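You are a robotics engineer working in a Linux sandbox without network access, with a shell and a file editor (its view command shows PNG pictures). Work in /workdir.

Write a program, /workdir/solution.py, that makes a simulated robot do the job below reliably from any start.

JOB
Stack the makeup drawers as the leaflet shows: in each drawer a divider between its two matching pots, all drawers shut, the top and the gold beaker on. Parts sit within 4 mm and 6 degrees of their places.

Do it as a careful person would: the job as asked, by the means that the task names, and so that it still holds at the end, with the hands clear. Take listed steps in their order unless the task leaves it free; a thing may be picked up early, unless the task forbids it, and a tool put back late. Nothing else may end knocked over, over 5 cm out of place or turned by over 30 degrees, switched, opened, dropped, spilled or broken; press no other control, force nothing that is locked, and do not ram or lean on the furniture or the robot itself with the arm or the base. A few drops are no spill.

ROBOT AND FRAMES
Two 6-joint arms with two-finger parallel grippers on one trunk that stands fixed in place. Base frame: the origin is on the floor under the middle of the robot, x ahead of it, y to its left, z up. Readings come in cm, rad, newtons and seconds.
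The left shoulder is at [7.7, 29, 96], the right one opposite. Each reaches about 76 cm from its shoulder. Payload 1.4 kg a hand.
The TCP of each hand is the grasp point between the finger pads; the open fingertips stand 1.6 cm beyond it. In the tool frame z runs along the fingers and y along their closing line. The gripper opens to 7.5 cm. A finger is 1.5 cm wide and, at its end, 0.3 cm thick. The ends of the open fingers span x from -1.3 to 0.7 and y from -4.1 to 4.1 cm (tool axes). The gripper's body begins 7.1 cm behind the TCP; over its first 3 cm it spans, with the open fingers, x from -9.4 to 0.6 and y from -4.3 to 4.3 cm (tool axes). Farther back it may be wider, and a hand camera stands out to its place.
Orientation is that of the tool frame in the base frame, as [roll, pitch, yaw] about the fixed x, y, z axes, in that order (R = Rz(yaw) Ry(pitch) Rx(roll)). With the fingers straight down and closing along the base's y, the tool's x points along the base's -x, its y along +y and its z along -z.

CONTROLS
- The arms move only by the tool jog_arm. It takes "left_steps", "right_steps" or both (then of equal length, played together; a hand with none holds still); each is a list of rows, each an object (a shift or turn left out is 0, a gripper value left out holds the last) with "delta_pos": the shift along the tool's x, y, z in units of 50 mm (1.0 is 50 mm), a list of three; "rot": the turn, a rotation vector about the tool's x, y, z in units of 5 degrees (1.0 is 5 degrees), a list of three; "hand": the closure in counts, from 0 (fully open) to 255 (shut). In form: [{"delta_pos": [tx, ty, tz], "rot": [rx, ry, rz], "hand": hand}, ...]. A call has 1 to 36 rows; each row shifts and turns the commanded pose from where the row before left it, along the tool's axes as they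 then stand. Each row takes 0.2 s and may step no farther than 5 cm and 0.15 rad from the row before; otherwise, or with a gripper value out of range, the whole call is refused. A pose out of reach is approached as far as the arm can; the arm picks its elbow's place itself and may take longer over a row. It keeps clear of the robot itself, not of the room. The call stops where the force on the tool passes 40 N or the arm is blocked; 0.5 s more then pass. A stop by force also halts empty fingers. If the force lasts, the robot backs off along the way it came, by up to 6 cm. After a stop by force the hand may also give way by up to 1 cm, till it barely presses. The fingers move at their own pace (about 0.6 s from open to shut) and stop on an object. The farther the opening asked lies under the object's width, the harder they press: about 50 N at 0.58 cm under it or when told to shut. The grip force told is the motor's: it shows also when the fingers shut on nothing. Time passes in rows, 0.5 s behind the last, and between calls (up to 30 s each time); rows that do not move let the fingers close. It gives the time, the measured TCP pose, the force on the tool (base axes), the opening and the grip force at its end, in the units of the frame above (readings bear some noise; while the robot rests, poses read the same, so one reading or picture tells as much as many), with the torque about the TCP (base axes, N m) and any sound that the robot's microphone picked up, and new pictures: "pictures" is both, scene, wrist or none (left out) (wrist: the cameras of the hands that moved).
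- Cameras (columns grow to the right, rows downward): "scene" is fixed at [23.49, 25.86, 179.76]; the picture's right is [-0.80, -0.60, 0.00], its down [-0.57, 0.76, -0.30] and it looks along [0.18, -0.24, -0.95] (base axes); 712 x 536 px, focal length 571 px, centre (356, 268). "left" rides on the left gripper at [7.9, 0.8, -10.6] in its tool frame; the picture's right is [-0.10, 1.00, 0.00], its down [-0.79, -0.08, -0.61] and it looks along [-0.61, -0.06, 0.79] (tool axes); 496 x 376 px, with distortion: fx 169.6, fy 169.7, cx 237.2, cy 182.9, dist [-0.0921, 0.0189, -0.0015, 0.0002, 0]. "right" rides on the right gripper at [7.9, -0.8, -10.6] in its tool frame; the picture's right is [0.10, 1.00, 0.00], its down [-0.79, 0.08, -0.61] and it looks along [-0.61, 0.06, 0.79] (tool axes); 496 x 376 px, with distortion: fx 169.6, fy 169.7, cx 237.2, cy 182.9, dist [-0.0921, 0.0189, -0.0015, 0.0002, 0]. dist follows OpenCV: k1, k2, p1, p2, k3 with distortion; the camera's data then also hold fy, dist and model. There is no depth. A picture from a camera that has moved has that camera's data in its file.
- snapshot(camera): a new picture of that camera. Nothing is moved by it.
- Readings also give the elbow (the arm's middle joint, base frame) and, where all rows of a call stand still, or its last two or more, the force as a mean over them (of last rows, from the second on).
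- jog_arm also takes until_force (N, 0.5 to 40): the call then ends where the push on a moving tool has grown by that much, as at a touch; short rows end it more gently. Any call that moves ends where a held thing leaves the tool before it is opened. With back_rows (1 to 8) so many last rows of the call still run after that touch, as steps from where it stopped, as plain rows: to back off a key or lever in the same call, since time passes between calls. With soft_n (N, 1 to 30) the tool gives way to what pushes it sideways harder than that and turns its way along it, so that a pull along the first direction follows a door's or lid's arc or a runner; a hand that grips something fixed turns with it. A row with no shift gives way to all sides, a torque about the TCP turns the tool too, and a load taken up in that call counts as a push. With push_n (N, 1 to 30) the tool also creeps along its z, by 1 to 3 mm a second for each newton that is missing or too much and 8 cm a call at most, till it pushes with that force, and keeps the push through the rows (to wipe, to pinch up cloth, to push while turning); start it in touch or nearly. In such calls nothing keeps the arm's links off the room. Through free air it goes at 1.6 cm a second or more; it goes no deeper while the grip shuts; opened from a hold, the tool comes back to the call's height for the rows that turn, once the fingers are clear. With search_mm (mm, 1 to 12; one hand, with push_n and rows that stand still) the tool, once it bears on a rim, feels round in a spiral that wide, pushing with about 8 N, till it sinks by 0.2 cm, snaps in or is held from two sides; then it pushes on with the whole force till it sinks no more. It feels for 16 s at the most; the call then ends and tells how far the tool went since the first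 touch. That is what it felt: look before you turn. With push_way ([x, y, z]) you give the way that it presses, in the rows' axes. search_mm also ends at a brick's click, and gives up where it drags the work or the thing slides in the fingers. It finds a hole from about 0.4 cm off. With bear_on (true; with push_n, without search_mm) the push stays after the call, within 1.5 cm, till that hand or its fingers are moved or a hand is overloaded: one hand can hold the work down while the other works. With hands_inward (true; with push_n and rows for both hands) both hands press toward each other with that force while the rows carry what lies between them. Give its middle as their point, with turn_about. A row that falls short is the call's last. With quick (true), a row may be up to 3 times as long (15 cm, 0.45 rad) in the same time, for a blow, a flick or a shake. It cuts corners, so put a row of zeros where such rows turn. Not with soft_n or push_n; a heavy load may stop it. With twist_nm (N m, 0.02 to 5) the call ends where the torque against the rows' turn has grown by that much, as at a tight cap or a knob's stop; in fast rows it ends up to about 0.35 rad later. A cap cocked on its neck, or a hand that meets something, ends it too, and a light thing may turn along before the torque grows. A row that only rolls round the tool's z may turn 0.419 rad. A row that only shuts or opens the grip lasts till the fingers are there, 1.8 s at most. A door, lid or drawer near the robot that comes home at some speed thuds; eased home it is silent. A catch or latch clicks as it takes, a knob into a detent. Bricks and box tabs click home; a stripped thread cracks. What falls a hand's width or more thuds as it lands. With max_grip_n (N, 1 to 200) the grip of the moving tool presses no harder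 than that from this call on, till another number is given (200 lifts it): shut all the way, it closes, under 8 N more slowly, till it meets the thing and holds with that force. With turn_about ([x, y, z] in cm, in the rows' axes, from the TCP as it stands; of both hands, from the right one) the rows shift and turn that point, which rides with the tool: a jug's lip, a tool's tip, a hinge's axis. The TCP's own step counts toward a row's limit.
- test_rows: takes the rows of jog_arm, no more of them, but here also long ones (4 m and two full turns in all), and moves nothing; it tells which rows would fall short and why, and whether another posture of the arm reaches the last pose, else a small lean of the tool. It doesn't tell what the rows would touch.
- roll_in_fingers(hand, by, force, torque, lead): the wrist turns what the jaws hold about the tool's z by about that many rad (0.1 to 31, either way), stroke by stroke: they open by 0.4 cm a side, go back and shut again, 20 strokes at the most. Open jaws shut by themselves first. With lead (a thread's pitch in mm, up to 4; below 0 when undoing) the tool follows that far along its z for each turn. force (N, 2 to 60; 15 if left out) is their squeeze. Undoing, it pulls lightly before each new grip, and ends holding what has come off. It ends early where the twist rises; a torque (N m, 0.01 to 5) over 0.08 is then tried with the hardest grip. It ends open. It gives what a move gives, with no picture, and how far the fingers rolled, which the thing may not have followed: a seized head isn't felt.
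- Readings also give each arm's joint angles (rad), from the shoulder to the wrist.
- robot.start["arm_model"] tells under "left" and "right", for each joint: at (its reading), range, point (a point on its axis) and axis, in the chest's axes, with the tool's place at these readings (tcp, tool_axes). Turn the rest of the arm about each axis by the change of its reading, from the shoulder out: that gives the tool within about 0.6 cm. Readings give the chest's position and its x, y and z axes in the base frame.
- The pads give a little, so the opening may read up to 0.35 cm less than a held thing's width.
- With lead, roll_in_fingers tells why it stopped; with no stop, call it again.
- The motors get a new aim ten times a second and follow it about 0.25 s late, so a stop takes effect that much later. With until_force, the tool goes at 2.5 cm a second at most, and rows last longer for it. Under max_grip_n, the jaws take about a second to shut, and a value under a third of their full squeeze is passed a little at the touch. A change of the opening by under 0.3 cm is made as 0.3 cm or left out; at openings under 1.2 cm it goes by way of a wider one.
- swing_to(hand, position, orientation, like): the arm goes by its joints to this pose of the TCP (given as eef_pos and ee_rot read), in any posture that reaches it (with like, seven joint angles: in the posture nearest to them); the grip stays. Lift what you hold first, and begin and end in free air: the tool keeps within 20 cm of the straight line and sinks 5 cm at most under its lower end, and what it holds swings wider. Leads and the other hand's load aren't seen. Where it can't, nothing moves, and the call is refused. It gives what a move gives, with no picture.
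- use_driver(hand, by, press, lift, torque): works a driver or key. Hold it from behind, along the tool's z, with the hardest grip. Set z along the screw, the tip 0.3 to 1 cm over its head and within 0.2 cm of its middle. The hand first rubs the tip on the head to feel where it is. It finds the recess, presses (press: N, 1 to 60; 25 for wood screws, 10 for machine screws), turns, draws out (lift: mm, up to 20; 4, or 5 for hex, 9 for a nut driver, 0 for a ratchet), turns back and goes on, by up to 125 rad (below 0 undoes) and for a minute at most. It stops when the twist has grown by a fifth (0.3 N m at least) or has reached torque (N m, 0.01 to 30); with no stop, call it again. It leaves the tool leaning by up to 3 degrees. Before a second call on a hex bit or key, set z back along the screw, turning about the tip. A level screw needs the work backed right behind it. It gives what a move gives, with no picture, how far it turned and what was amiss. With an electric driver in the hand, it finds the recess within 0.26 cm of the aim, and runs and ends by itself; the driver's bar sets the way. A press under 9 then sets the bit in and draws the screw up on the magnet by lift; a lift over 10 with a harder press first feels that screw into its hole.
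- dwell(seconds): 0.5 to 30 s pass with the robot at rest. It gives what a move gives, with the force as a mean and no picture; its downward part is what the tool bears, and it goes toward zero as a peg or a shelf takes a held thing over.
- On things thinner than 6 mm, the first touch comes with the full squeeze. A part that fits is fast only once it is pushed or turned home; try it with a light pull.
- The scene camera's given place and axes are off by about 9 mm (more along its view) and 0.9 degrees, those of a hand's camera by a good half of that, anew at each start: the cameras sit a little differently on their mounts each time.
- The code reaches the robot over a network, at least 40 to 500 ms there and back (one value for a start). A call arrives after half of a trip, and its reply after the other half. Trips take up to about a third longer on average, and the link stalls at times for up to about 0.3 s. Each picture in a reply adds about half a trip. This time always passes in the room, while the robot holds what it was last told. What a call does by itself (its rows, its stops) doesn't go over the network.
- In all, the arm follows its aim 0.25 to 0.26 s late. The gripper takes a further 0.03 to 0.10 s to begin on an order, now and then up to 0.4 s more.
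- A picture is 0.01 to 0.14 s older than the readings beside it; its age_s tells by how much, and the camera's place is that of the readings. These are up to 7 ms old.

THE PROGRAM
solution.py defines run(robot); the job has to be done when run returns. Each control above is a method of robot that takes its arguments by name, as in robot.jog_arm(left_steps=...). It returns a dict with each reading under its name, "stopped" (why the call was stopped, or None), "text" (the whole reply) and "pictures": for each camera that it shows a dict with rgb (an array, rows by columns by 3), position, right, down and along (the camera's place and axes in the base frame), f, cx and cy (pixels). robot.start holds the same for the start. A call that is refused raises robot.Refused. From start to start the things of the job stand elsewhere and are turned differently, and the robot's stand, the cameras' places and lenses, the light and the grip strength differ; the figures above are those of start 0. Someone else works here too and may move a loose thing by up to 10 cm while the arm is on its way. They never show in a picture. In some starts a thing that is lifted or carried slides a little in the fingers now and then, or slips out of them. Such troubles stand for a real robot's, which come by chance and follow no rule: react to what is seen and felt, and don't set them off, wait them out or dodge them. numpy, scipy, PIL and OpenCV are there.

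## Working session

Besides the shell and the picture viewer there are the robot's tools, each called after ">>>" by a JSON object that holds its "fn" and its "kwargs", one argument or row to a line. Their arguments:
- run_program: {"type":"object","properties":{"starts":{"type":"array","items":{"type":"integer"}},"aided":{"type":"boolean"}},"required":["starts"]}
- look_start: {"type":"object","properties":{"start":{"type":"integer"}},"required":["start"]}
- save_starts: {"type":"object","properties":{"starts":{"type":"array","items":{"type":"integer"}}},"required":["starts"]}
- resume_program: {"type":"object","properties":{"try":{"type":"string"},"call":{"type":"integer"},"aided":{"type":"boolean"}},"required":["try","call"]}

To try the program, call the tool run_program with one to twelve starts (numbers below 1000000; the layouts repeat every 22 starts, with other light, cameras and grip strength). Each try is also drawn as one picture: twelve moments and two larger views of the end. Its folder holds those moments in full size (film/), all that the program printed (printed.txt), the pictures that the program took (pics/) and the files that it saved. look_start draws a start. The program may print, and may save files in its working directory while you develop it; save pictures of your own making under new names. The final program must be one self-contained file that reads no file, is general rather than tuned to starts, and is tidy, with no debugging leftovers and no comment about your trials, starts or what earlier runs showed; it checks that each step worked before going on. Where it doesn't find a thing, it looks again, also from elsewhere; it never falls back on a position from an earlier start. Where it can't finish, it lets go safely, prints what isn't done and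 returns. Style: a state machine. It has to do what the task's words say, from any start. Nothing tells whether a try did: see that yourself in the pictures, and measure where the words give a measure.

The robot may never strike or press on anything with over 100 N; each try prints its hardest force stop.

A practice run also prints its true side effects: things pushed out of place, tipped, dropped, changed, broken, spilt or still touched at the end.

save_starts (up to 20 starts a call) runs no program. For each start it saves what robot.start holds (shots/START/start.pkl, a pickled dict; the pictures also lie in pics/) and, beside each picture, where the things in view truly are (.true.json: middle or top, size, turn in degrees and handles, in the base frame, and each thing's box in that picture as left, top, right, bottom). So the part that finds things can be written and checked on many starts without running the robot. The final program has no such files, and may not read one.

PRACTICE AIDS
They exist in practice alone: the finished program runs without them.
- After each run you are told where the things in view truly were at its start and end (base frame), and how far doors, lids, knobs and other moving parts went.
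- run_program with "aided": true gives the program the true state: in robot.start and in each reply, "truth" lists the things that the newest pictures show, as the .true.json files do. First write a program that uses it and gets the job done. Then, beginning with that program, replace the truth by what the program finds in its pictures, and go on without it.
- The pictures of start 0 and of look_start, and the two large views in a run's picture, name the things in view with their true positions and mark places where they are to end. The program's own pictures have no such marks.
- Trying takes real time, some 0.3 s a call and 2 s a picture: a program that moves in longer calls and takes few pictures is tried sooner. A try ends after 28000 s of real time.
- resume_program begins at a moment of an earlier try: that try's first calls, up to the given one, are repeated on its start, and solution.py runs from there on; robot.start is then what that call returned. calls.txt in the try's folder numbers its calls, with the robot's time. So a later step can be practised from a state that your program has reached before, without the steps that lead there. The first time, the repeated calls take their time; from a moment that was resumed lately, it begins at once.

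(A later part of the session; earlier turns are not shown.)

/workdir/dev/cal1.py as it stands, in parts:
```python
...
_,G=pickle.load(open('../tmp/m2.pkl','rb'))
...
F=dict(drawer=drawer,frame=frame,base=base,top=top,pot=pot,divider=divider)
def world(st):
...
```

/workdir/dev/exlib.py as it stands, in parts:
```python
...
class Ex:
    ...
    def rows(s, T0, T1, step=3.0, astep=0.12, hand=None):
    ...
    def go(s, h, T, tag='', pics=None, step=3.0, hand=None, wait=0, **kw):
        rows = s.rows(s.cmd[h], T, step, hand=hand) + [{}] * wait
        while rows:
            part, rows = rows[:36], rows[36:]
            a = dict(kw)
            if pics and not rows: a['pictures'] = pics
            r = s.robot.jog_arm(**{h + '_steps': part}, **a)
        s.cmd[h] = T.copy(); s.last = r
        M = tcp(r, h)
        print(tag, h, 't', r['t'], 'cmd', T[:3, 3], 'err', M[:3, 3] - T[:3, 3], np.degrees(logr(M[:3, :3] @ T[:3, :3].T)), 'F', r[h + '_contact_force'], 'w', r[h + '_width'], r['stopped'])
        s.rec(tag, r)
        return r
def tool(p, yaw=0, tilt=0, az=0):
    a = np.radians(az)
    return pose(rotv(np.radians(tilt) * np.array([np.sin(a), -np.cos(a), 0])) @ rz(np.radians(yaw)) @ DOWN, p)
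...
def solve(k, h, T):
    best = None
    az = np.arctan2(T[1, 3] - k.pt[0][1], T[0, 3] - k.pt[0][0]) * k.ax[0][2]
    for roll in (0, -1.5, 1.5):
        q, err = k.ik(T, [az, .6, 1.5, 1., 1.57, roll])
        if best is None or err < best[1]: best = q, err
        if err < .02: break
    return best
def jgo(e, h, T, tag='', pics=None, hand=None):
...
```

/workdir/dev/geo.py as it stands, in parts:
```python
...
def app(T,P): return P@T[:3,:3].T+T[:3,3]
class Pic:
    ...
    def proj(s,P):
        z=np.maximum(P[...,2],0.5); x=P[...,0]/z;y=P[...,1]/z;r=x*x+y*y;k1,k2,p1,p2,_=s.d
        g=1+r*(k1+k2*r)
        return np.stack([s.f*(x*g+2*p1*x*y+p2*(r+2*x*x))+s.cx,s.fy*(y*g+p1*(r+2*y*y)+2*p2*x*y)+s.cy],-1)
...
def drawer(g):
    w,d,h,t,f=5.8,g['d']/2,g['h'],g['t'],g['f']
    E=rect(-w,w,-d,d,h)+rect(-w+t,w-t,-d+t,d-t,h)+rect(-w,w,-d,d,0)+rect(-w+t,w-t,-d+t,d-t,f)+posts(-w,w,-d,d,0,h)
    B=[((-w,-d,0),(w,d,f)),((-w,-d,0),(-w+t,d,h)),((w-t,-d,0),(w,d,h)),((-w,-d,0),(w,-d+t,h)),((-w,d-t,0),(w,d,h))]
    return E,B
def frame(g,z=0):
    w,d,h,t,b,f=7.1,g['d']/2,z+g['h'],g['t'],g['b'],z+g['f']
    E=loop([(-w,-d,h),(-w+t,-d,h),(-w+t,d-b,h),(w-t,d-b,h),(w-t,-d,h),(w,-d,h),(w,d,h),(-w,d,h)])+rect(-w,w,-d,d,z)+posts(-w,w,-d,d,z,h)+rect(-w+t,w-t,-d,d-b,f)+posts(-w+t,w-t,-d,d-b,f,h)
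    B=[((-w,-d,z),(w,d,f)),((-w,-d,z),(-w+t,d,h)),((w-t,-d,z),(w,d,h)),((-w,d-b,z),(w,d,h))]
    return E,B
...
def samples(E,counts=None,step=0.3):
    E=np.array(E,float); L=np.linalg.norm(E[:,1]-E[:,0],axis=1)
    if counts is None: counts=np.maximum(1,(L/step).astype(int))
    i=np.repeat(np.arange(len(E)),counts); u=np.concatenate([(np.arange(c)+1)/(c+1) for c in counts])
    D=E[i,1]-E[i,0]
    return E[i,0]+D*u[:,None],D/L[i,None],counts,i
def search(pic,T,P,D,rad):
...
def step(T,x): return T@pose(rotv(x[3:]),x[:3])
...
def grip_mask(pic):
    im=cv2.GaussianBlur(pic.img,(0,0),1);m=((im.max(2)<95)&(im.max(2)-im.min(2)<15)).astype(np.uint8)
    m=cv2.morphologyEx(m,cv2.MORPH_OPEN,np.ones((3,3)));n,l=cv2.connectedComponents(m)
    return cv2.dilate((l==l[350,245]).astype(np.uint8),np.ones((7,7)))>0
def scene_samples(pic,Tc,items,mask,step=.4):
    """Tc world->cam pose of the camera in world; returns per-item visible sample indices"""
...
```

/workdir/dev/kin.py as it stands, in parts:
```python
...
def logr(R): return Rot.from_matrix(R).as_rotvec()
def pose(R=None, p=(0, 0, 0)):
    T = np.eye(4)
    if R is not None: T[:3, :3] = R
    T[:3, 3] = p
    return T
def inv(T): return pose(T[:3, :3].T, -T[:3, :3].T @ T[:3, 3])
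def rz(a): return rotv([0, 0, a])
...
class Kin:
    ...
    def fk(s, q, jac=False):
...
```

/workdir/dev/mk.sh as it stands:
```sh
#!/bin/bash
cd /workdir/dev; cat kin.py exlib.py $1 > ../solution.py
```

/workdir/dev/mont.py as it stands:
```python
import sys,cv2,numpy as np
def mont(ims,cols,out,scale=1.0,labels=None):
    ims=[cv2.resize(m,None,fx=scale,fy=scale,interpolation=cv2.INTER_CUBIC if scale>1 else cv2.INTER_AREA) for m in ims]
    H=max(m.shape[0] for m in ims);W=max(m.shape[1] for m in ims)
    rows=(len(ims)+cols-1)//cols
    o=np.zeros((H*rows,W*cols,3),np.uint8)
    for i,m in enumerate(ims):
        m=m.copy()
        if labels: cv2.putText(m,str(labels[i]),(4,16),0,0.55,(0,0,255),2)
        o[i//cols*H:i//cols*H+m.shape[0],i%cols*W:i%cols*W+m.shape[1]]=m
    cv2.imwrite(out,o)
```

```bash
cd /workdir/dev; sed -i "s/w,d,h,t,f=5.8,g\['d'\]/w,d,h,t,f=g.get('w',11.6)\/2,g['d']/; s/w,d,h,t,b,f=7.1,/w,d,h,t,b,f=g.get('w',14.2)\/2,/" geo.py; cat > cal2.py <<'EOF'
from cal1 import *
import scipy.sparse as sp
from scipy.sparse.linalg import spsolve
G['drawer']['w']=11.6;G['frame']['w']=14.2;G['base']['w']=14.2
free=[(k,a) for k,v in dict(drawer='w d h t f',frame='w d h t b f',base='w d h t b f p pw pd py',top='d h ft fl H cx cy cr x0 x1 y1',pot='h r').items() for a in v.split()]
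g0=np.array([G[k][a] for k,a in free]);cnt={k:samples(F[k](G[k])[0],step=.4)[2] for k in F}
views=[];objs=[]
for st in (1,14,20):
    L=pickle.load(open(f'../runs/005_start{st}/log.pkl','rb'));ids=[]
    for k,T in world(st): ids.append(len(objs));objs.append([k,T,T.copy(),st])
    for i,h,Tc,q,n in pickle.load(open(f'../tmp/cal{st}.pkl','rb')):
        if q>.65 and n>250:
            pic=Pic(L[i][1]['pictures'][h]);r={k:v for k,v in L[i][1].items() if k!='pictures'}
            views.append(dict(st=st,i=i,h=h,T=Tc,pic=pic,mask=grip_mask(pic),ids=ids,r=r,tag=L[i][0]))
    del L
def models(g):
    for (k,a),v in zip(free,g): G[k][a]=v
    return {k:F[k](G[k]) for k in F}
g=g0.copy();ng=len(g);no=len(objs);N=ng+3*no+6*len(views)
for it,rad in enumerate((3,3,2,2,2,2)):
    dP={k:{} for k in F}
    for j,(k,a) in enumerate(free):
        M=models(g+np.eye(ng)[j]*1e-3);p1=samples(M[k][0],cnt[k])[0];M=models(g);dP[k][j]=(p1-samples(M[k][0],cnt[k])[0])/1e-3
    M=models(g);Hs=np.zeros((N,N));b=np.zeros(N);al=[]
    for vi,v in enumerate(views):
        pic=v['pic'];items=[(objs[o][1],M[objs[o][0]],cnt[objs[o][0]]) for o in v['ids']]
        for o,(s,P,D) in zip(v['ids'],scene_samples(pic,v['T'],items,v['mask'])):
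            if len(s)<5: continue
            k,T=objs[o][:2];A=inv(v['T'])@T;P=P[s];q,n,ok,m=search(pic,A,P,D[s],rad);Pc=app(A,P);a=pic.proj(Pc)
            r=((a-q)*n).sum(1);w=np.minimum(m/25,1)*ok/(1+(r/(rad*.22))**2)*(18/np.linalg.norm(Pc,axis=1))**2;al.append(r[ok])
            gr=np.stack([((pic.proj(Pc+e*1e-3)-a)*n).sum(1)/1e-3 for e in np.eye(3)],1);go=gr@A[:3,:3]
            js=list(dP[k]);J=np.c_[np.array([(go*dP[k][j][s]).sum(1) for j in js]).reshape(len(js),len(s)).T,go[:,:2],np.cross(P,go)[:,2],-gr,-np.cross(Pc,gr)]
            ix=np.r_[js,ng+3*o+np.arange(3),ng+3*no+6*vi+np.arange(6)].astype(int)
            Hs[np.ix_(ix,ix)]+=J.T@(J*w[:,None]);b[ix]-=J.T@(w*r)
    for o,(k,T,T0,_) in enumerate(objs):
        e=inv(T0)@T;e=np.r_[e[:2,3],logr(e[:3,:3])[2]];w=1/np.array([.04,.04,.006])**2*5*(.05 if k=='drawer' else 1);ix=ng+3*o+np.arange(3);Hs[ix,ix]+=w;b[ix]-=w*e
    Hs[np.diag_indices(N)]+=1;x=np.linalg.solve(Hs,b);g+=x[:ng]
    for o in range(no): d=x[ng+3*o:][:3];objs[o][1]=step(objs[o][1],np.r_[d[:2],0,0,0,d[2]])
    for vi,v in enumerate(views): v['T']=step(v['T'],x[ng+3*no+6*vi:][:6])
    print(it,np.median(np.abs(np.concatenate(al))))
models(g)
for k in G: print(k,{a:round(float(b),2) for a,b in G[k].items()})
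print([ (inv(T0)@T)[:2,3].round(2).tolist() for k,T,T0,_ in objs if k=='drawer'])
pickle.dump((G,objs,[{k:(v[k] if k!='pic' else v[k].T) for k in v if k!='mask'} for v in views]),open('../tmp/cal2.pkl','wb'))
EOF
time python3 cal2.py
```

```text
0 0.29270343238889246
1 0.1903068408905922
2 0.17415392283047454
3 0.16726514626394
4 0.1650155623960105
5 0.1641043415923942
drawer {'d': 7.77, 'h': 3.46, 't': 0.27, 'f': 0.26, 'w': 11.56}
frame {'d': 8.47, 'h': 4.5, 't': 1.19, 'b': 0.58, 'f': 0.38, 'px': 6.53, 'pyy': -1.47, 'w': 14.14}
base {'d': 8.48, 'h': 4.64, 't': 1.19, 'b': 0.59, 'f': 0.53, 'p': 1.05, 'pw': 15.63, 'pd': 10.03, 'py': -0.01, 'px': 6.52, 'pyy': -1.46, 'w': 14.15}
top {'d': 8.55, 'h': 1.27, 'ft': 0.55, 'fl': 5.91, 'H': 3.58, 'cx': -3.31, 'cy': -0.01, 'cr': 2.28, 'x0': 1.08, 'x1': 5.53, 'y1': 3.21}
pot {'h': 2.66, 'r': 1.93}
divider {}
[[-0.05, -0.03], [0.0, -0.03], [-0.03, -0.01], [0.05, -0.05], [0.0, -0.06], [0.08, -0.0], [0.03, -0.06], [0.02, -0.06], [0.0, -0.02]]
real	0m22.696s
user	0m22.385s
sys	0m0.553s
```

```bash
cd /workdir/dev; cat > cal3.py <<'EOF'
from geo import *
import pickle
np.set_printoptions(precision=2,suppress=True,linewidth=200)
G,objs,views=pickle.load(open('../tmp/cal2.pkl','rb'))
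def tcp(r, side): return pose(Rot.from_euler('xyz', r[side + '_ee_rot']).as_matrix(), r[side + '_eef_pos'])
def joints(r, h): return np.array(r[h + '_joint angles'])[[0, 1, 3, 4, 5, 6]]
for st in (1,14,20):
  s=pickle.load(open(f'../shots/{st}/start.pkl','rb'))
  for h in('left','right'):
    k=Kin(s,h);V=[v for v in views if v['st']==st and v['h']==h];rows=[];Y=[];fe=[]
    for v in V:
        q=joints(v['r'],h);T,J,P=k.fk(q,True);R=tcp(v['r'],h);fe.append(np.r_[T[:3,3]-R[:3,3],np.degrees(logr(T[:3,:3]@R[:3,:3].T))])
        mount=inv(R)@v['pic'];Tt=v['T']@inv(mount)
        y=np.r_[Tt[:3,3]-R[:3,3],logr(Tt[:3,:3]@R[:3,:3].T)]
        Rm=R[:3,:3];Z=np.zeros((3,3));Jm=np.block([[Rm,Z],[Z,Rm]])
        # gravity torque proxies
        com=app(T,np.array([[-4,0,-11.]]))[0];pts=[(P[1]+P[2])/2,(P[2]+P[3])/2,P[4],com];ms=[1.3,1.,.7,.8];first=[1,2,3,5]
        tau=np.array([sum(m*9.8*np.cross((p-P[j])/100,[0,0,-1])@J[3:,j] for p,m,f in zip(pts,ms,first) if f>=j) for j in range(6)])
        rows.append((J,Jm,tau,q));Y.append(y)
    Y=np.array(Y);Wt=np.array([1,1,1,20,20,20.])
    print(st,h,len(V),'fk-vs-read sd',np.std(fe,0),'raw mean',Y.mean(0)*[1,1,1,57,57,57])
    for name,f in (('off',lambda J,Jm,t,q:np.c_[J,Jm]),('off+grav',lambda J,Jm,t,q:np.c_[J,Jm,(J*t)[:,1:5]]),('+gain',lambda J,Jm,t,q:np.c_[J,Jm,(J*t)[:,1:5],J*(q-[0,.6,1.5,1,1.57,0])])):
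        A=np.array([f(*r) for r in rows])*Wt[None,:,None];A=A.reshape(-1,A.shape[2]);y=(Y*Wt).ravel();w=np.ones(len(y))
        for _ in range(5):
            x=np.linalg.solve(A.T@(A*w[:,None])+np.eye(A.shape[1])*1e-2,A.T@(w*y));r=(y-A@x);w=1/(1+(r/.2)**2)
        r=r.reshape(-1,6)/Wt*[1,1,1,57,57,57]
        print('   ',name,'res',np.median(np.abs(r),0)*1.48,'dq',np.degrees(x[:6]),'m',x[6:9],np.degrees(x[9:12]),np.degrees(x[12:]))
EOF
python3 cal3.py
```

```text
1 left 39 fk-vs-read sd [0.02 0.03 0.04 0.05 0.07 0.06] raw mean [-0.95 -0.16  2.07 -0.67 -3.78  0.69]
    off res [0.6  0.38 0.61 0.2  0.38 0.18] dq [ 0.8  -3.08  6.69 -7.45  1.04 -0.88] m [ 0.33 -0.01 -2.68] [-0.2   0.68 -2.09] []
    off+grav res [0.57 0.33 0.2  0.53 0.7  0.2 ] dq [ 0.96 -6.45  9.35 -6.35  1.07 -5.71] m [ 0.21 -0.23 -2.18] [-0.02 -0.   -7.11] [  0.29  -0.58   0.59 -16.93]
    +gain res [0.17 0.19 0.15 0.37 0.75 0.37] dq [ 0.54  1.66 -4.23 -1.58  1.03 -2.61] m [ 0.43 -0.08 -1.55] [-0.04  0.11 -4.02] [ -0.63   1.87  -6.93 -20.34   1.33   2.87  -3.76  -7.03  -6.05  -0.33]
1 right 27 fk-vs-read sd [0.02 0.03 0.03 0.05 0.07 0.06] raw mean [ 0.04 -0.4  -0.37 -0.89  2.11 -1.52]
    off res [0.25 0.27 0.21 0.62 0.25 0.19] dq [-0.43  1.82 -1.6   2.06  0.78 -3.06] m [-0.1   0.35 -0.25] [-0.57  0.14  4.18] []
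    off+grav res [0.13 0.29 0.05 0.6  0.18 0.2 ] dq [-0.41  3.45 -2.56  1.52  0.74 -3.09] m [-0.02  0.28 -0.68] [-0.46  0.37  4.24] [-0.11  0.2  -0.43  8.76]
    +gain res [0.1  0.12 0.05 0.46 0.17 0.4 ] dq [ 0.3   4.78 -5.83  2.26  0.82 -2.89] m [ 0.14  0.25 -0.39] [-0.39  0.48  4.15] [-0.23  0.66 -0.31 10.56 -1.74  1.92  1.34  1.06  1.45  0.15]
14 left 40 fk-vs-read sd [0.02 0.03 0.04 0.04 0.07 0.05] raw mean [ 0.24 -0.34 -0.79  0.48 -0.71 -1.34]
    off res [0.09 0.12 0.07 0.14 0.2  0.2 ] dq [ 0.49 -0.05  0.67 -0.88  0.74  0.64] m [-0.48  0.15  0.64] [ 0.42 -0.45  1.66] []
    off+grav res [0.08 0.11 0.04 0.1  0.15 0.2 ] dq [ 0.5  -0.89 -0.16 -0.67  0.7   0.02] m [-0.53  0.13  0.89] [ 0.37 -0.51  1.03] [ 0.05  0.15  0.2  -3.63]
    +gain res [0.07 0.12 0.04 0.1  0.14 0.12] dq [ 0.52 -0.47 -0.57 -0.44  0.71 -0.13] m [-0.55  0.12  0.91] [ 0.36 -0.54  0.9 ] [ 0.    0.22 -0.12 -6.2  -0.06  0.17 -0.15 -0.37 -2.71 -0.06]
14 right 36 fk-vs-read sd [0.03 0.03 0.03 0.04 0.07 0.07] raw mean [-0.35 -0.68  0.37  1.21  2.72 -4.6 ]
    off res [0.1  0.51 0.15 0.3  0.2  0.19] dq [-1.8   1.64 -1.75  2.26 -1.83  6.64] m [ 0.55 -0.16 -0.87] [ 0.08 -0.07 -3.27] []
    off+grav res [0.1  0.52 0.06 0.31 0.21 0.18] dq [-1.82  3.12 -1.53  1.67 -1.89  4.68] m [ 0.64 -0.01 -1.22] [ 0.17  0.25 -1.34] [-0.12 -0.01 -0.31 11.96]
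    +gain res [0.2  0.18 0.07 0.27 0.18 0.3 ] dq [-1.24  0.97 -0.99  2.16 -1.87  4.67] m [ 0.75 -0.01 -0.95] [ 0.2   0.36 -1.22] [ 0.09 -0.17 -0.29 15.46 -1.18 -0.67  0.56  0.14  1.46  0.07]
20 left 39 fk-vs-read sd [0.02 0.02 0.03 0.05 0.06 0.07] raw mean [-0.01 -0.1  -0.33  1.71  0.62 -4.5 ]
    off res [0.14 0.14 0.11 0.13 0.15 0.19] dq [ 0.18  1.31 -1.14  1.1   0.18 -0.29] m [-0.05  0.06 -0.17] [-0.23 -0.05  4.35] []
    off+grav res [0.14 0.14 0.06 0.12 0.16 0.19] dq [ 0.17  1.97 -1.85  1.12  0.12 -0.18] m [-0.08  0.08 -0.13] [-0.32 -0.14  4.47] [-0.06  0.1   0.32 -2.71]
    +gain res [0.1  0.08 0.05 0.13 0.12 0.22] dq [ 0.51  2.46 -2.69  0.65  0.15 -0.29] m [-0.13  0.09 -0.1 ] [-0.33 -0.08  4.34] [-0.1   0.25  1.32 -1.15 -0.76  1.1   0.93  1.42 -1.67  0.01]
20 right 32 fk-vs-read sd [0.03 0.02 0.03 0.05 0.07 0.06] raw mean [-0.24  0.58 -0.15 -0.07 -2.64  0.53]
    off res [0.21 0.33 0.47 0.23 0.19 0.21] dq [ 1.01 -1.59  2.38 -2.92  1.36  5.98] m [ 0.23 -0.13  0.25] [-0.06 -0.24 -5.81] []
    off+grav res [0.09 0.2  0.08 0.3  0.23 0.21] dq [ 1.01 -4.95  5.07 -2.46  1.5   5.02] m [ 0.09 -0.07  0.97] [-0.26 -0.33 -4.84] [ 0.24 -0.5   1.22 -2.04]
    +gain res [0.12 0.23 0.06 0.32 0.23 0.32] dq [ 0.82 -4.7   6.63 -2.93  1.48  5.97] m [ 0.02 -0.14  0.59] [-0.25 -0.38 -5.73] [ 0.23 -0.7   0.59 -5.11  0.54 -1.04 -1.1  -1.16 -1.62 -0.08]
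```

```bash
cd /workdir/dev; cat > cal4.py <<'EOF'
from geo import *
import pickle
np.set_printoptions(precision=2,suppress=True,linewidth=200)
G,objs,views=pickle.load(open('../tmp/cal2.pkl','rb'))
def tcp(r, side): return pose(Rot.from_euler('xyz', r[side + '_ee_rot']).as_matrix(), r[side + '_eef_pos'])
def joints(r, h): return np.array(r[h + '_joint angles'])[[0, 1, 3, 4, 5, 6]]
for st,h in ((1,'left'),(14,'right')):
    s=pickle.load(open(f'../shots/{st}/start.pkl','rb'));k=Kin(s,h)
    for v in [v for v in views if v['st']==st and v['h']==h]:
        q=joints(v['r'],h);R=tcp(v['r'],h);mount=inv(R)@v['pic'];Tt=v['T']@inv(mount)
        T,J,P=k.fk(q,True);y=np.r_[Tt[:3,3]-R[:3,3],logr(Tt[:3,:3]@R[:3,:3].T)]
        Rz=rz(q[0]*k.ax[0][2]).T
        print(v['tag'][:4].ljust(4),q,Rz@y[:3],np.degrees(Rz@y[3:]))
    print()
EOF
python3 cal4.py
```

```text
cal  [-0.16  0.52  1.53  1.08  1.57  1.61] [-0.14 -0.23  2.15] [-0.45 -3.43  0.47]
cal  [0.07 0.61 1.28 1.25 1.57 0.17] [-0.83 -0.01  1.64] [ 0.96 -3.67  0.5 ]
cal  [ 0.31  0.17  1.84  1.13  1.57 -0.57] [-0.35 -0.11  1.64] [ 1.92 -3.41  0.57]
cal  [ 0.55  0.23  2.01  0.38  1.59 -0.34] [-1.45 -0.48  1.94] [ 0.97 -3.7   1.07]
cal  [ 0.78  0.72  0.96  1.46  1.57 -0.76] [-0.01 -0.56  1.84] [ 1.66 -3.55  0.78]
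cal  [0.03 0.68 1.09 1.38 1.58 1.49] [-0.29 -0.76  1.98] [ 0.04 -3.54  0.34]
cal  [ 0.67  0.18  1.87  1.1   1.57 -1.54] [ 0.28 -0.28  2.14] [ 1.68 -4.42  0.64]
cal  [0.17 0.82 1.01 1.05 1.55 1.21] [-1.05 -0.91  2.06] [ 0.03 -3.52  0.26]
cal  [ 0.5   0.45  1.42  1.02  1.6  -1.24] [-0.38 -0.3   2.52] [ 1.59 -3.43  1.1 ]
back [ 0.5   0.45  1.41  1.03  1.6  -1.25] [-0.35 -0.21  2.52] [ 1.55 -3.43  1.06]
back [ 0.5   0.44  1.42  1.02  1.6  -1.24] [-0.33 -0.42  2.54] [ 1.5  -3.42  0.88]
back [ 0.49  0.43  1.43  1.02  1.6  -1.25] [-0.36 -0.23  2.57] [ 1.48 -3.35  1.06]
back [ 0.5   0.45  1.42  1.02  1.6  -1.24] [-0.38 -0.43  2.51] [ 1.55 -3.48  0.85]
cal  [0.01 0.39 1.82 0.41 1.52 1.07] [-1.59 -0.51  2.14] [-0.22 -3.46  0.29]
cal  [0.55 0.52 1.65 0.44 1.54 0.52] [-1.59 -1.14  1.87] [ 0.55 -3.48  0.86]
cal  [ 0.15  0.61  1.35  0.92  1.59 -1.01] [-1.02  0.17  2.15] [ 1.07 -4.4   0.7 ]
cal  [-0.04  0.81  1.04  1.02  1.58 -0.07] [-1.35  0.04  1.81] [ 0.65 -3.63  0.6 ]
cal  [0.05 0.35 1.76 1.03 1.57 1.15] [-0.44 -0.43  1.92] [-0.02 -3.41  0.51]
cal  [ 0.68  0.84  0.93  1.1   1.59 -1.81] [-0.35 -0.48  2.41] [ 1.54 -4.66  0.89]
cal  [0.13 0.96 0.67 1.51 1.57 1.32] [-0.65 -0.93  1.72] [ 0.09 -3.55  0.3 ]
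cal  [ 0.56  0.94  0.9   0.78  1.61 -1.56] [-1.2  -0.24  2.51] [ 1.   -4.32  1.2 ]
back [ 0.56  0.95  0.92  0.78  1.61 -1.57] [-1.14 -0.23  2.43] [ 1.15 -4.27  1.19]
back [ 0.56  0.92  0.94  0.75  1.61 -1.56] [-1.21 -0.56  2.52] [ 0.99 -4.45  0.98]
back [ 0.56  0.92  0.93  0.75  1.61 -1.57] [-1.24 -0.25  2.53] [ 0.96 -4.37  1.2 ]
back [ 0.56  0.94  0.92  0.77  1.62 -1.56] [-1.12 -0.53  2.34] [ 1.09 -4.21  0.97]
cal  [0.23 0.66 1.19 1.29 1.57 0.3 ] [-0.76 -0.46  1.6 ] [ 0.75 -3.47  0.27]
cal  [ 0.5   0.64  1.27  0.71  1.59 -0.46] [-1.55 -0.46  1.93] [ 1.06 -3.88  1.21]
cal  [ 0.87  0.47  1.57  0.84  1.59 -0.64] [-0.58 -0.9   1.9 ] [ 1.66 -3.64  0.88]
cal  [-0.15  0.72  0.94  1.48  1.57  1.02] [-0.61 -0.23  1.71] [-0.09 -3.5   0.18]
cal  [ 0.7   0.1   2.1   0.69  1.61 -1.27] [-0.41 -0.52  2.5 ] [ 1.4  -4.06  1.07]
cal  [0.02 0.2  2.   0.42 1.52 0.93] [-2.04 -0.47  2.12] [ 0.05 -3.96  0.28]
cal  [ 0.02  0.04  2.05  0.78  1.59 -0.68] [-0.96  0.69  1.96] [-0.1  -3.8   0.53]
cal  [ 0.66  1.06  0.44  1.13  1.61 -1.13] [-0.94 -0.59  3.56] [ 1.28 -6.13  1.16]
open [0.53 1.05 0.64 1.45 1.57 0.52] [-0.83 -1.1   1.48] [ 0.97 -3.38  0.29]
hand [0.53 1.06 0.63 1.45 1.57 0.53] [-0.81 -1.1   1.49] [ 0.93 -3.39  0.28]
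hand [0.53 1.06 0.62 1.46 1.57 0.52] [-0.8  -1.1   1.48] [ 0.9  -3.31  0.34]
hand [0.53 1.06 0.62 1.46 1.57 0.53] [-0.81 -1.08  1.48] [ 0.88 -3.27  0.34]
hand [0.53 1.06 0.62 1.46 1.57 0.53] [-0.82 -1.09  1.47] [ 0.89 -3.28  0.37]
hand [0.53 1.06 0.63 1.46 1.57 0.53] [-0.83 -1.07  1.48] [ 0.94 -3.36  0.41]

cal  [ 0.21  0.2   1.87  1.07  1.57 -1.68] [-0.47 -1.09  0.5 ] [ 2.06  2.02 -5.48]
cal  [0.14 0.91 0.71 1.49 1.57 0.66] [-0.13  0.15  0.79] [ 1.93  1.93 -5.06]
cal  [0.24 0.35 1.68 0.85 1.56 0.42] [-0.7  -0.05  0.49] [ 2.59  2.29 -4.69]
cal  [0.04 0.3  1.7  0.63 1.54 0.47] [-0.77  0.18  0.18] [ 3.14  2.36 -4.03]
cal  [ 0.61 -0.03  2.17  0.48  1.56  0.08] [-1.22 -0.42 -0.13] [ 3.26  2.31 -3.77]
cal  [0.71 0.47 1.42 0.99 1.56 0.37] [-1.12 -0.62  0.34] [ 2.53  2.51 -4.41]
cal  [ 0.09  0.3   1.64  0.68  1.59 -0.35] [-1.09 -0.11 -0.19] [ 3.52  1.96 -3.55]
back [ 0.09  0.31  1.65  0.67  1.59 -0.35] [-1.08 -0.14 -0.17] [ 3.55  1.98 -3.54]
back [ 0.09  0.29  1.66  0.67  1.59 -0.35] [-1.08 -0.15 -0.15] [ 3.61  1.88 -3.48]
back [ 0.09  0.29  1.65  0.67  1.6  -0.35] [-1.07 -0.14 -0.16] [ 3.57  1.93 -3.49]
back [ 0.08  0.29  1.65  0.67  1.59 -0.35] [-1.08 -0.34 -0.19] [ 3.69  1.95 -3.67]
cal  [-0.02 -0.06  2.35  0.34  1.49  1.48] [-0.04  0.47  0.49] [ 3.23  2.54 -3.69]
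cal  [ 0.18  0.24  1.81  0.56  1.59 -0.38] [-1.07 -0.43 -0.18] [ 3.53  2.01 -3.73]
cal  [ 0.86  0.43  1.42  1.03  1.58 -0.25] [-1.44 -0.85  0.19] [ 2.55  2.64 -4.48]
cal  [ 0.59  0.31  1.71  1.12  1.57 -1.62] [-0.63 -1.21  0.31] [ 1.75  2.22 -5.29]
cal  [0.76 0.22 2.   0.41 1.51 1.45] [-0.58 -0.63  0.22] [ 3.26  2.93 -3.68]
cal  [0.5  0.87 0.9  1.1  1.55 0.76] [-0.68 -0.29  0.41] [ 2.45  2.5  -4.41]
cal  [0.14 0.89 0.72 1.49 1.57 1.7 ] [ 0.55 -0.01  0.63] [ 1.85  2.1  -4.93]
cal  [0.19 0.68 1.29 1.18 1.57 0.4 ] [-0.32 -0.05  0.82] [ 1.66  2.23 -5.46]
cal  [0.78 0.73 1.07 1.33 1.57 0.13] [-0.94 -0.65  0.64] [ 1.38  2.11 -5.31]
back [0.78 0.75 1.07 1.34 1.57 0.13] [-1.   -0.71  0.63] [ 1.36  2.24 -5.28]
back [0.79 0.73 1.08 1.33 1.57 0.13] [-0.96 -0.49  0.65] [ 1.46  2.12 -4.94]
back [0.79 0.74 1.08 1.33 1.57 0.14] [-0.98 -0.48  0.64] [ 1.37  2.34 -5.  ]
back [0.78 0.73 1.07 1.33 1.57 0.13] [-1.   -0.69  0.63] [ 1.33  2.03 -5.21]
cal  [ 0.54  0.81  1.2   0.61  1.61 -1.18] [-1.12 -1.48 -0.57] [ 3.82  2.36 -3.32]
cal  [ 0.74  0.43  1.59  1.13  1.57 -1.32] [-1.05 -1.55  0.35] [ 1.9   2.14 -5.37]
cal  [-0.18  0.1   1.9   1.16  1.57  1.32] [0.32 0.87 0.89] [ 1.77  1.92 -5.11]
cal  [ 0.62  0.25  1.93  0.7   1.59 -0.44] [-1.2  -0.78  0.31] [ 2.58  2.55 -4.74]
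cal  [0.1  0.73 1.19 1.22 1.57 1.73] [0.52 0.08 0.76] [ 1.6   2.22 -5.09]
cal  [ 0.41  0.65  1.22  1.02  1.58 -0.26] [-1.09 -0.72  0.21] [ 2.71  2.32 -4.68]
open [0.52 1.07 0.59 1.47 1.57 0.53] [-0.56 -0.49  0.68] [ 1.52  2.15 -5.25]
hand [0.52 1.07 0.59 1.47 1.57 0.53] [-0.58 -0.49  0.67] [ 1.54  2.18 -5.22]
hand [0.52 1.08 0.58 1.48 1.57 0.53] [-0.58 -0.46  0.67] [ 1.53  2.16 -5.21]
hand [0.52 1.08 0.58 1.48 1.57 0.53] [-0.61 -0.49  0.67] [ 1.55  2.1  -5.27]
hand [0.52 1.08 0.58 1.48 1.57 0.53] [-0.58 -0.5   0.65] [ 1.51  2.14 -5.25]
hand [0.52 1.08 0.57 1.48 1.57 0.53] [-0.59 -0.5   0.65] [ 1.52  2.1  -5.22]
```

```bash
cd /workdir/dev
sed -i "s/        print(tag, h, 't'/        if tag.startswith('!'): print(tag, h, 't'/" exlib.py
cat > e3.py <<'EOF'
def run(robot):
    e = Ex(robot); rng = np.random.default_rng(0); h = 'right'
    jgo(e, 'left', tool([30, 45, 99]))
    T = tool([38, -2, 88], 0); jgo(e, h, T)
    err = lambda T: (tcp(e.last, h)[:3, 3] - T[:3, 3]) * 10
    out = []
    def still(n, tag):
        for i in range(n):
            e.last = robot.jog_arm(right_steps=[{}]); out.append((tag, e.last['t'], err(e.cmd[h]), joints(e.last, h), e.last['right_contact_force']))
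    still(14, 'zero rows')
    e.go(h, pose(None, [0, 3, 0]) @ T); e.go(h, T)
    for i in range(10):
        e.last = robot.dwell(seconds=0.5); out.append(('dwell', e.last['t'], err(T), joints(e.last, h), e.last['right_contact_force']))
    for st in (1.0, 0.3, 0.1):
        e.go(h, pose(None, [0, 0, 3]) @ T); out.append(('up', e.last['t'], err(e.cmd[h]), joints(e.last, h), 0))
        for k in range(5, -1, -1):
            e.go(h, pose(None, [0, 0, k * .5]) @ T, step=st); out.append(('down %.1f' % st, e.last['t'], err(e.cmd[h]), joints(e.last, h), e.last['right_contact_force']))
    for trial in range(4):
        G = pose(None, rng.normal(size=3) * 1.5) @ T; e.go(h, G)
        for i in range(7):
            out.append(('servo', e.last['t'], err(G), joints(e.last, h), (e.cmd[h] - G)[:3, 3] * 10))
            e.go(h, pose(None, -err(G) / 10 * .7) @ e.cmd[h])
    pickle.dump(out, open('out.pkl', 'wb'))
EOF
./mk.sh e3.py
```

```text
(no output)
```

>>> {"fn": "run_program", "kwargs": {
  "starts": [1]
}}

```text
start 1: the program ran to its end; ended at 82 s after 82 calls; force stops 0; side effects: none; picture: runs/006_start1/film.png
truly, at the start (base frame, cm): drawer tower base middle [59.4, -3.7, 78.1], turned -76.0 degrees; makeup drawer middle [50.0, 33.2, 76.6], turned -89.0 degrees; drawer divider middle [55.5, -19.2, 76.7], turned -89.0 degrees; face balm pot middle [39.5, -18.6, 76.1], turned -89.0 degrees; face balm pot middle [46.7, -25.4, 76.1], turned -89.0 degrees; stacking frame middle [63.7, 16.0, 77.5], turned -89.0 degrees; makeup drawer middle [52.8, 16.2, 76.6], turned -81.0 degrees; drawer divider middle [55.6, -23.2, 76.7], turned -89.0 degrees; eye shadow pot middle [39.8, -32.6, 76.1], turned -89.0 degrees; eye shadow pot middle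 [46.5, -18.4, 76.1], turned -89.0 degrees; stacking frame middle [32.8, 11.3, 77.4], turned 121.0 degrees; makeup drawer middle [38.2, 32.9, 76.6], turned -89.0 degrees; drawer divider middle [55.7, -27.2, 76.7], turned -89.0 degrees; lip balm pot middle [39.7, -25.6, 76.1], turned -89.0 degrees; lip balm pot middle [46.8, -32.4, 76.1], turned -89.0 degrees; tower top middle [63.3, 33.5, 76.7], turned -89.0 degrees
truly, at the end (base frame, cm): drawer tower base middle [59.4, -3.7, 78.1], turned -76.0 degrees; makeup drawer middle [50.0, 33.2, 76.6], turned -89.0 degrees; drawer divider middle [55.5, -19.2, 76.7], turned -89.0 degrees; face balm pot middle [39.5, -18.6, 76.1], turned -89.0 degrees; face balm pot middle [46.7, -25.4, 76.1], turned -89.0 degrees; stacking frame middle [63.7, 16.0, 77.5], turned -89.0 degrees; makeup drawer middle [52.8, 16.2, 76.6], turned -81.0 degrees; drawer divider middle [55.6, -23.2, 76.7], turned -89.0 degrees; eye shadow pot middle [39.8, -32.6, 76.1], turned -89.0 degrees; eye shadow pot middle [46.5, -18.4, 76.1], turned -89.0 degrees; stacking frame middle [32.8, 11.3, 77.4], turned 121.0 degrees; makeup drawer middle [38.2, 32.9, 76.6], turned -89.0 degrees; drawer divider middle [55.7, -27.2, 76.7], turned -89.0 degrees; lip balm pot middle [39.7, -25.6, 76.1], turned -89.0 degrees; lip balm pot middle [46.8, -32.4, 76.1], turned -89.0 degrees; tower top middle [63.3, 33.5, 76.7], turned -89.0 degrees
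```

```bash
cd /workdir/dev; python3 -c "
import pickle,numpy as np
np.set_printoptions(precision=1,suppress=True,linewidth=200)
for t,tt,e,q,f in pickle.load(open('../runs/006_start1/out.pkl','rb')): print(t[:8],tt,*e.round(1),'|',*((q*1000)%100).round().astype(int),'|',*np.round(np.atleast_1d(f),1))
"
```

```text
zero row 6.1 -0.6 -0.8 0.9 | 53 98 8 43 66 51 | -1.5 -1.0 0.6
zero row 7.0 -0.6 -0.8 0.9 | 53 98 8 43 66 51 | 0.0 -1.4 -0.4
zero row 7.8 -0.6 -0.8 0.9 | 53 98 8 43 66 51 | -1.2 -0.3 0.5
zero row 8.7 -0.6 -0.8 0.9 | 53 98 8 43 66 51 | -0.4 -1.5 0.1
zero row 9.5 -0.6 -0.8 0.9 | 53 98 8 43 66 51 | -0.9 -0.3 0.1
zero row 10.4 -0.6 -0.8 0.9 | 53 98 8 43 66 51 | -1.0 -0.4 -0.6
zero row 11.2 -0.6 -0.8 0.9 | 53 98 8 43 66 51 | -0.4 -0.8 -0.1
zero row 12.0 -0.6 -0.8 0.9 | 53 98 8 43 66 51 | -1.5 0.3 -0.1
zero row 12.9 -0.5 -0.8 0.9 | 53 98 8 43 66 51 | -0.6 -0.4 -0.1
zero row 13.7 -0.5 -0.8 0.9 | 53 98 8 43 66 51 | -0.8 -0.3 0.4
zero row 14.5 -0.5 -0.8 0.9 | 53 98 8 43 66 51 | -1.2 -0.9 -0.3
zero row 15.4 -0.5 -0.8 0.9 | 53 98 8 43 66 51 | -1.1 0.2 0.4
zero row 16.2 -0.5 -0.8 0.9 | 53 98 8 43 66 51 | 0.0 -0.9 -1.2
zero row 17.1 -0.5 -0.8 0.9 | 53 98 8 43 66 51 | -0.1 -0.9 -0.9
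dwell 20.1 -0.8 -0.2 -2.9 | 54 12 1 46 66 56 | 2.7 3.1 -0.1
dwell 21.3 -0.8 -0.3 -2.9 | 54 10 1 46 66 56 | 2.9 3.0 -0.4
dwell 22.5 -0.8 -0.3 -2.9 | 54 10 1 46 66 56 | 3.2 2.2 -0.3
dwell 23.6 -0.8 -0.3 -2.9 | 54 10 1 46 66 56 | 2.4 3.7 -0.3
dwell 24.8 -0.8 -0.3 -2.9 | 54 10 1 46 66 56 | 3.2 2.6 0.9
dwell 25.9 -0.8 -0.4 -2.9 | 54 10 1 46 66 56 | 3.3 3.1 -0.1
dwell 27.0 -0.8 -0.4 -2.8 | 54 10 1 46 66 56 | 2.4 2.0 0.5
dwell 28.1 -0.8 -0.4 -2.8 | 54 10 1 46 66 56 | 2.6 2.9 0.0
dwell 29.2 -0.8 -0.4 -2.8 | 54 10 1 46 66 56 | 2.2 1.6 1.6
dwell 30.4 -0.8 -0.4 -2.8 | 54 10 1 46 66 56 | 3.0 2.0 0.5
up 31.2 1.7 -0.4 -3.4 | 51 5 91 53 66 53 | 0
down 1.0 32.1 2.6 0.4 -0.4 | 51 6 98 42 66 53 | 3.6 4.0 1.6
down 1.0 32.9 -0.1 -0.7 -2.9 | 53 5 33 19 66 54 | 3.4 2.8 1.0
down 1.0 33.8 1.4 -0.2 -1.1 | 51 5 42 4 66 54 | 4.9 5.0 2.2
down 1.0 34.6 0.4 1.0 -1.6 | 54 6 63 83 66 54 | 4.2 3.2 2.3
down 1.0 35.4 0.4 -0.7 -1.1 | 53 6 80 67 66 54 | -2.3 -2.2 -0.9
down 1.0 36.3 0.4 0.4 0.4 | 54 6 94 50 66 54 | 3.2 2.8 -0.2
up 37.1 -0.9 0.0 -5.7 | 54 1 9 44 66 54 | 0
down 0.3 38.2 0.1 1.3 -1.3 | 56 1 11 37 66 56 | 3.0 2.1 0.8
down 0.3 39.2 -0.3 0.7 -2.5 | 56 1 35 16 66 56 | 2.7 2.2 1.4
down 0.3 40.2 -1.2 0.0 -2.9 | 56 99 59 95 66 56 | 4.1 2.5 0.6
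down 0.3 41.3 -0.3 0.3 -1.3 | 54 1 70 79 66 56 | 1.8 1.2 -0.2
down 0.3 42.3 -0.7 0.0 -1.0 | 54 1 89 62 66 56 | 2.7 2.8 0.0
down 0.3 43.4 0.4 0.7 0.4 | 54 1 1 43 66 56 | 1.0 1.0 1.0
up 44.2 0.1 0.5 -3.3 | 54 96 7 44 66 56 | 0
down 0.1 45.9 -0.7 0.0 -1.5 | 54 98 18 37 66 54 | 1.6 0.8 0.3
down 0.1 47.5 0.3 -0.4 -0.8 | 53 98 33 18 66 54 | 2.8 1.3 0.7
down 0.1 49.2 -0.9 0.1 -1.2 | 54 98 54 99 66 56 | 2.1 1.1 0.3
down 0.1 50.9 -1.2 0.1 -1.0 | 56 99 73 81 66 56 | 2.0 1.2 0.7
down 0.1 52.5 -1.8 -0.2 -1.8 | 56 99 96 58 66 56 | 2.1 1.7 0.7
down 0.1 54.1 -0.8 0.2 0.3 | 54 1 5 44 66 56 | 1.0 0.1 0.3
servo 55.0 -1.3 0.8 -2.7 | 51 99 80 69 66 53 | 0.0 0.0 0.0
servo 55.9 0.7 0.5 0.1 | 48 99 68 78 66 49 | 0.9 -0.5 1.9
servo 56.7 0.5 0.6 0.4 | 48 98 68 78 66 49 | 0.4 -0.9 1.8
servo 57.5 0.7 0.7 0.3 | 48 98 68 76 66 49 | 0.0 -1.3 1.6
servo 58.4 -1.0 -0.8 -1.2 | 48 98 77 78 66 49 | -0.5 -1.8 1.3
servo 59.2 -0.7 -0.3 0.6 | 48 98 68 83 66 49 | 0.2 -1.2 2.2
servo 60.0 -0.4 0.5 1.7 | 49 98 65 85 66 51 | 0.7 -1.0 1.8
servo 61.7 -1.5 2.6 -1.8 | 44 94 3 60 66 46 | 0.0 0.0 0.0
servo 62.5 -0.7 0.8 -1.4 | 41 91 10 57 66 42 | 1.0 -1.8 1.3
servo 63.4 -0.4 0.0 -0.9 | 39 87 10 57 66 41 | 1.5 -2.4 2.3
servo 64.2 -0.5 -0.4 -0.1 | 37 85 12 57 66 39 | 1.8 -2.5 2.9
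servo 65.1 0.0 -0.7 0.2 | 37 85 10 58 66 39 | 2.1 -2.2 3.0
servo 66.0 0.1 -0.7 0.2 | 37 85 10 57 66 39 | 2.1 -1.7 2.9
servo 66.8 -0.1 0.9 0.3 | 39 85 8 57 66 39 | 2.0 -1.3 2.8
servo 68.7 1.2 -2.0 0.4 | 48 25 22 95 66 48 | 0.0 0.0 0.0
servo 69.5 1.2 0.1 1.4 | 51 32 4 4 66 49 | -0.9 1.4 -0.2
servo 70.3 0.5 1.2 1.5 | 54 30 8 0 66 53 | -1.7 1.3 -1.2
servo 71.2 -1.8 -0.9 -3.7 | 53 32 27 93 66 53 | -2.1 0.5 -2.2
servo 72.0 -0.8 -0.4 -1.1 | 53 32 16 99 66 53 | -0.9 1.1 0.4
servo 72.9 1.3 1.1 3.1 | 53 34 95 9 66 53 | -0.3 1.4 1.2
servo 73.7 0.0 0.6 -0.1 | 53 34 8 2 66 53 | -1.3 0.7 -0.9
servo 75.6 1.1 0.1 -1.7 | 63 14 62 76 66 63 | 0.0 0.0 0.0
servo 76.5 -0.0 -1.0 -1.5 | 61 10 65 80 66 61 | -0.8 -0.1 1.2
servo 77.3 -0.2 -1.1 -1.4 | 61 10 65 80 66 61 | -0.7 0.6 2.3
servo 78.2 -1.2 0.5 -0.5 | 65 10 60 85 66 65 | -0.6 1.3 3.3
servo 79.0 1.3 0.3 0.9 | 61 12 53 87 66 63 | 0.3 0.9 3.6
servo 79.8 0.6 0.8 0.9 | 65 10 55 83 66 65 | -0.6 0.7 3.0
servo 80.7 -0.6 0.1 -0.0 | 65 9 64 82 66 65 | -1.0 0.1 2.4
```

```bash
cd /workdir/dev
cat > cal5.py <<'EOF'
from geo import *
import pickle
from scipy.optimize import minimize
np.set_printoptions(precision=2,suppress=True,linewidth=200)
G,objs,views=pickle.load(open('../tmp/cal2.pkl','rb'))
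def tcp(r, side): return pose(Rot.from_euler('xyz', r[side + '_ee_rot']).as_matrix(), r[side + '_eef_pos'])
def joints(r, h): return np.array(r[h + '_joint angles'])[[0, 1, 3, 4, 5, 6]]
def sk(p): return np.array([[0,-p[2],p[1]],[p[2],0,-p[0]],[-p[1],p[0],0]])
D=[]
for st in (1,14,20):
  s=pickle.load(open(f'../shots/{st}/start.pkl','rb'));L=pickle.load(open(f'../runs/005_start{st}/log.pkl','rb'))
  for h in('left','right'):
    k=Kin(s,h);V=[v for v in views if v['st']==st and v['h']==h and v['tag']!='hand'];Fs=[];Y=[];Ns=[]
    for v in V:
        q=joints(v['r'],h);T,J,P=k.fk(q,True);R=tcp(v['r'],h);mount=inv(R)@v['pic'];Tt=v['T']@inv(mount)
        Y.append(np.r_[Tt[:3,3]-R[:3,3],logr(Tt[:3,:3]@R[:3,:3].T)])
        Rm=R[:3,:3];Z=np.zeros((3,3));I=np.eye(3);c=v['pic'][:3,3]
        com=app(T,np.array([[-4,0,-11.]]))[0];pts=[(P[1]+P[2])/2,(P[2]+P[3])/2,P[4],com];ms=[1.3,1.,.7,.8];first=[1,2,3,5]
        tau=np.array([sum(m*9.8*np.cross((p-P[j])/100,[0,0,-1])@J[3:,j] for p,m,f in zip(pts,ms,first) if f>=j) for j in range(6)])
        sg=np.sign(np.round(q-joints(L[v['i']-1][1],h),2));u=q-[.3,.55,1.4,1,1.57,0]
        f=dict(off=J,mt=np.r_[Rm,Z],mr=np.r_[-sk(R[:3,3]-c)@Rm,Rm],bt=np.r_[I,Z],br=np.r_[-sk(R[:3,3]-P[0]),I],grav=(J*tau)[:,1:3],gravw=(J*tau)[:,3:],gain=J*u,bl1=(J*sg)[:,:1],bl6=(J*sg)[:,5:],blo=(J*sg)[:,1:5])
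        for m in (1,2,3,5): f['h%d'%m]=np.c_[J*np.sin(m*q),J*np.cos(m*q)]
        f['len']=np.array([np.r_[(P[j+1]-P[j])/np.linalg.norm(P[j+1]-P[j]),0,0,0] for j in range(5)]).T
        Fs.append(f);lever=np.array([0,0,R[2,3]-77]);A=np.block([[I,-sk(lever)],[Z,I]])
        Ns.append(A@np.diag([.05]*3+[.0025]*3)**2@A.T)
    from scipy.linalg import block_diag
    D.append(({n:np.vstack([f[n] for f in Fs]) for n in Fs[0]},np.concatenate(Y),block_diag(*Ns),st,h))
names=list(D[0][0]);Ks=[{n:d[0][n]@d[0][n].T for n in names} for d in D]
def nll(x):
    t=0;g=np.zeros(len(x))
    for K,d in zip(Ks,D):
        parts=[np.exp(2*a)*K[n] for a,n in zip(x,names)]+[d[2]*np.exp(2*x[-1])];C=sum(parts);Ci=np.linalg.inv(C);a=Ci@d[1]
        t+=.5*d[1]@a+.5*np.linalg.slogdet(C)[1];Wm=Ci-np.outer(a,a);g+=[(Wm*p).sum() for p in parts]
    return t,g
x0=np.log([.5 if n in('mt','bt','len') else .005 for n in names]+[1]);r=minimize(nll,x0,jac=True,method='L-BFGS-B',bounds=[(-11,2)]*len(x0))
print(r.fun,{n:round(float(np.exp(a)*(1 if n in('mt','bt','len','noise') else 57.3)),3) for n,a in zip(names+['noise'],r.x)})
for K,d in zip(Ks,D):
    C=sum(np.exp(2*a)*K[n] for a,n in zip(r.x,names))+d[2]*np.exp(2*r.x[-1]);Ci=np.linalg.inv(C);a=Ci@d[1]
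    loo=np.array([np.linalg.solve(Ci[i:i+6,i:i+6],a[i:i+6]) for i in range(0,len(a),6)])*[1,1,1,57,57,57]
    print(d[3],d[4],'loo',np.median(np.abs(loo),0)*1.48,{n:(np.exp(2*x)*d[0][n].T@a*(1 if n=='mt' else 57.3)).round(2).tolist() for n,x in zip(names,r.x) if n in('off','mt','grav','gravw','bl1','gain')})
EOF
python3 cal5.py
```

```text
Traceback (most recent call last):
  File "/workdir/dev/cal5.py", line 20, in <module>
    sg=np.sign(np.round(q-joints(L[v['i']-1][1],h),2));u=q-[.3,.55,1.4,1,1.57,0]
                          ~~~~~~^^^^^^^^^^^^^^^^^^
  File "/workdir/dev/cal5.py", line 7, in joints
    def joints(r, h): return np.array(r[h + '_joint angles'])[[0, 1, 3, 4, 5, 6]]
                                      ~^^^^^^^^^^^^^^^^^^^^^
KeyError: 'left_joint angles'
```

```bash
cd /workdir/dev; sed -i "s/joints(L\[v\['i'\]-1\]\[1\],h)/joints([l[1] for l in L[:v['i']] if 'left_joint angles' in l[1]][-1],h)/" cal5.py; python3 cal5.py
```

```text
-3793.9576118490463 {'off': 1.637, 'mt': 0.64, 'mr': 0.298, 'bt': 0.745, 'br': 0.538, 'grav': 0.001, 'gravw': 0.222, 'gain': 0.813, 'bl1': 0.126, 'bl6': 0.001, 'blo': 0.014, 'h1': 0.003, 'h2': 0.314, 'h3': 0.001, 'h5': 0.048, 'len': 0.148, 'noise': 1.06}
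1 left loo [0.14 0.1  0.13 0.29 0.25 0.08] {'off': [0.4, 2.61, -2.18, -3.15, 0.76, 0.8], 'mt': [0.55, 0.16, -2.17], 'grav': [-0.0, 0.0], 'gravw': [0.08, -0.06, 0.0], 'gain': [-0.06, 0.51, 3.53, 1.15, -0.31, 0.04], 'bl1': [-0.11]}
1 right loo [0.04 0.05 0.04 0.14 0.18 0.08] {'off': [-0.01, 0.72, 0.14, 2.35, 0.29, 1.53], 'mt': [0.07, -0.22, -0.1], 'grav': [0.0, 0.0], 'gravw': [0.02, 0.06, -0.0], 'gain': [-0.02, 0.25, -0.25, -0.52, -0.76, -0.06], 'bl1': [-0.09]}
14 left loo [0.04 0.04 0.04 0.07 0.06 0.04] {'off': [0.16, 0.41, -0.17, -0.25, 0.51, -1.31], 'mt': [-0.46, 0.11, 0.73], 'grav': [0.0, 0.0], 'gravw': [0.19, 0.02, -0.0], 'gain': [0.11, -0.02, -0.0, 0.05, -0.35, -0.05], 'bl1': [-0.15]}
14 right loo [0.04 0.07 0.04 0.11 0.09 0.07] {'off': [-0.79, -0.1, -0.14, 2.5, -2.1, 4.13], 'mt': [0.6, 0.1, -0.79], 'grav': [0.0, 0.0], 'gravw': [0.11, 0.09, -0.0], 'gain': [0.13, 0.34, -0.1, -0.33, -0.65, -0.04], 'bl1': [-0.12]}
20 left loo [0.05 0.04 0.05 0.07 0.08 0.07] {'off': [0.26, 0.33, -0.1, 1.33, 0.04, -4.51], 'mt': [-0.15, -0.25, -0.16], 'grav': [0.0, -0.0], 'gravw': [0.2, 0.0, -0.0], 'gain': [0.23, 0.14, -0.37, -0.06, -0.1, -0.09], 'bl1': [-0.14]}
20 right loo [0.03 0.04 0.04 0.12 0.17 0.07] {'off': [0.37, -0.04, 0.3, -2.48, 0.83, -0.37], 'mt': [0.07, 0.37, 0.22], 'grav': [0.0, 0.0], 'gravw': [-0.06, 0.05, -0.0], 'gain': [0.16, 0.24, -0.16, -0.23, -0.72, -0.05], 'bl1': [-0.13]}
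```

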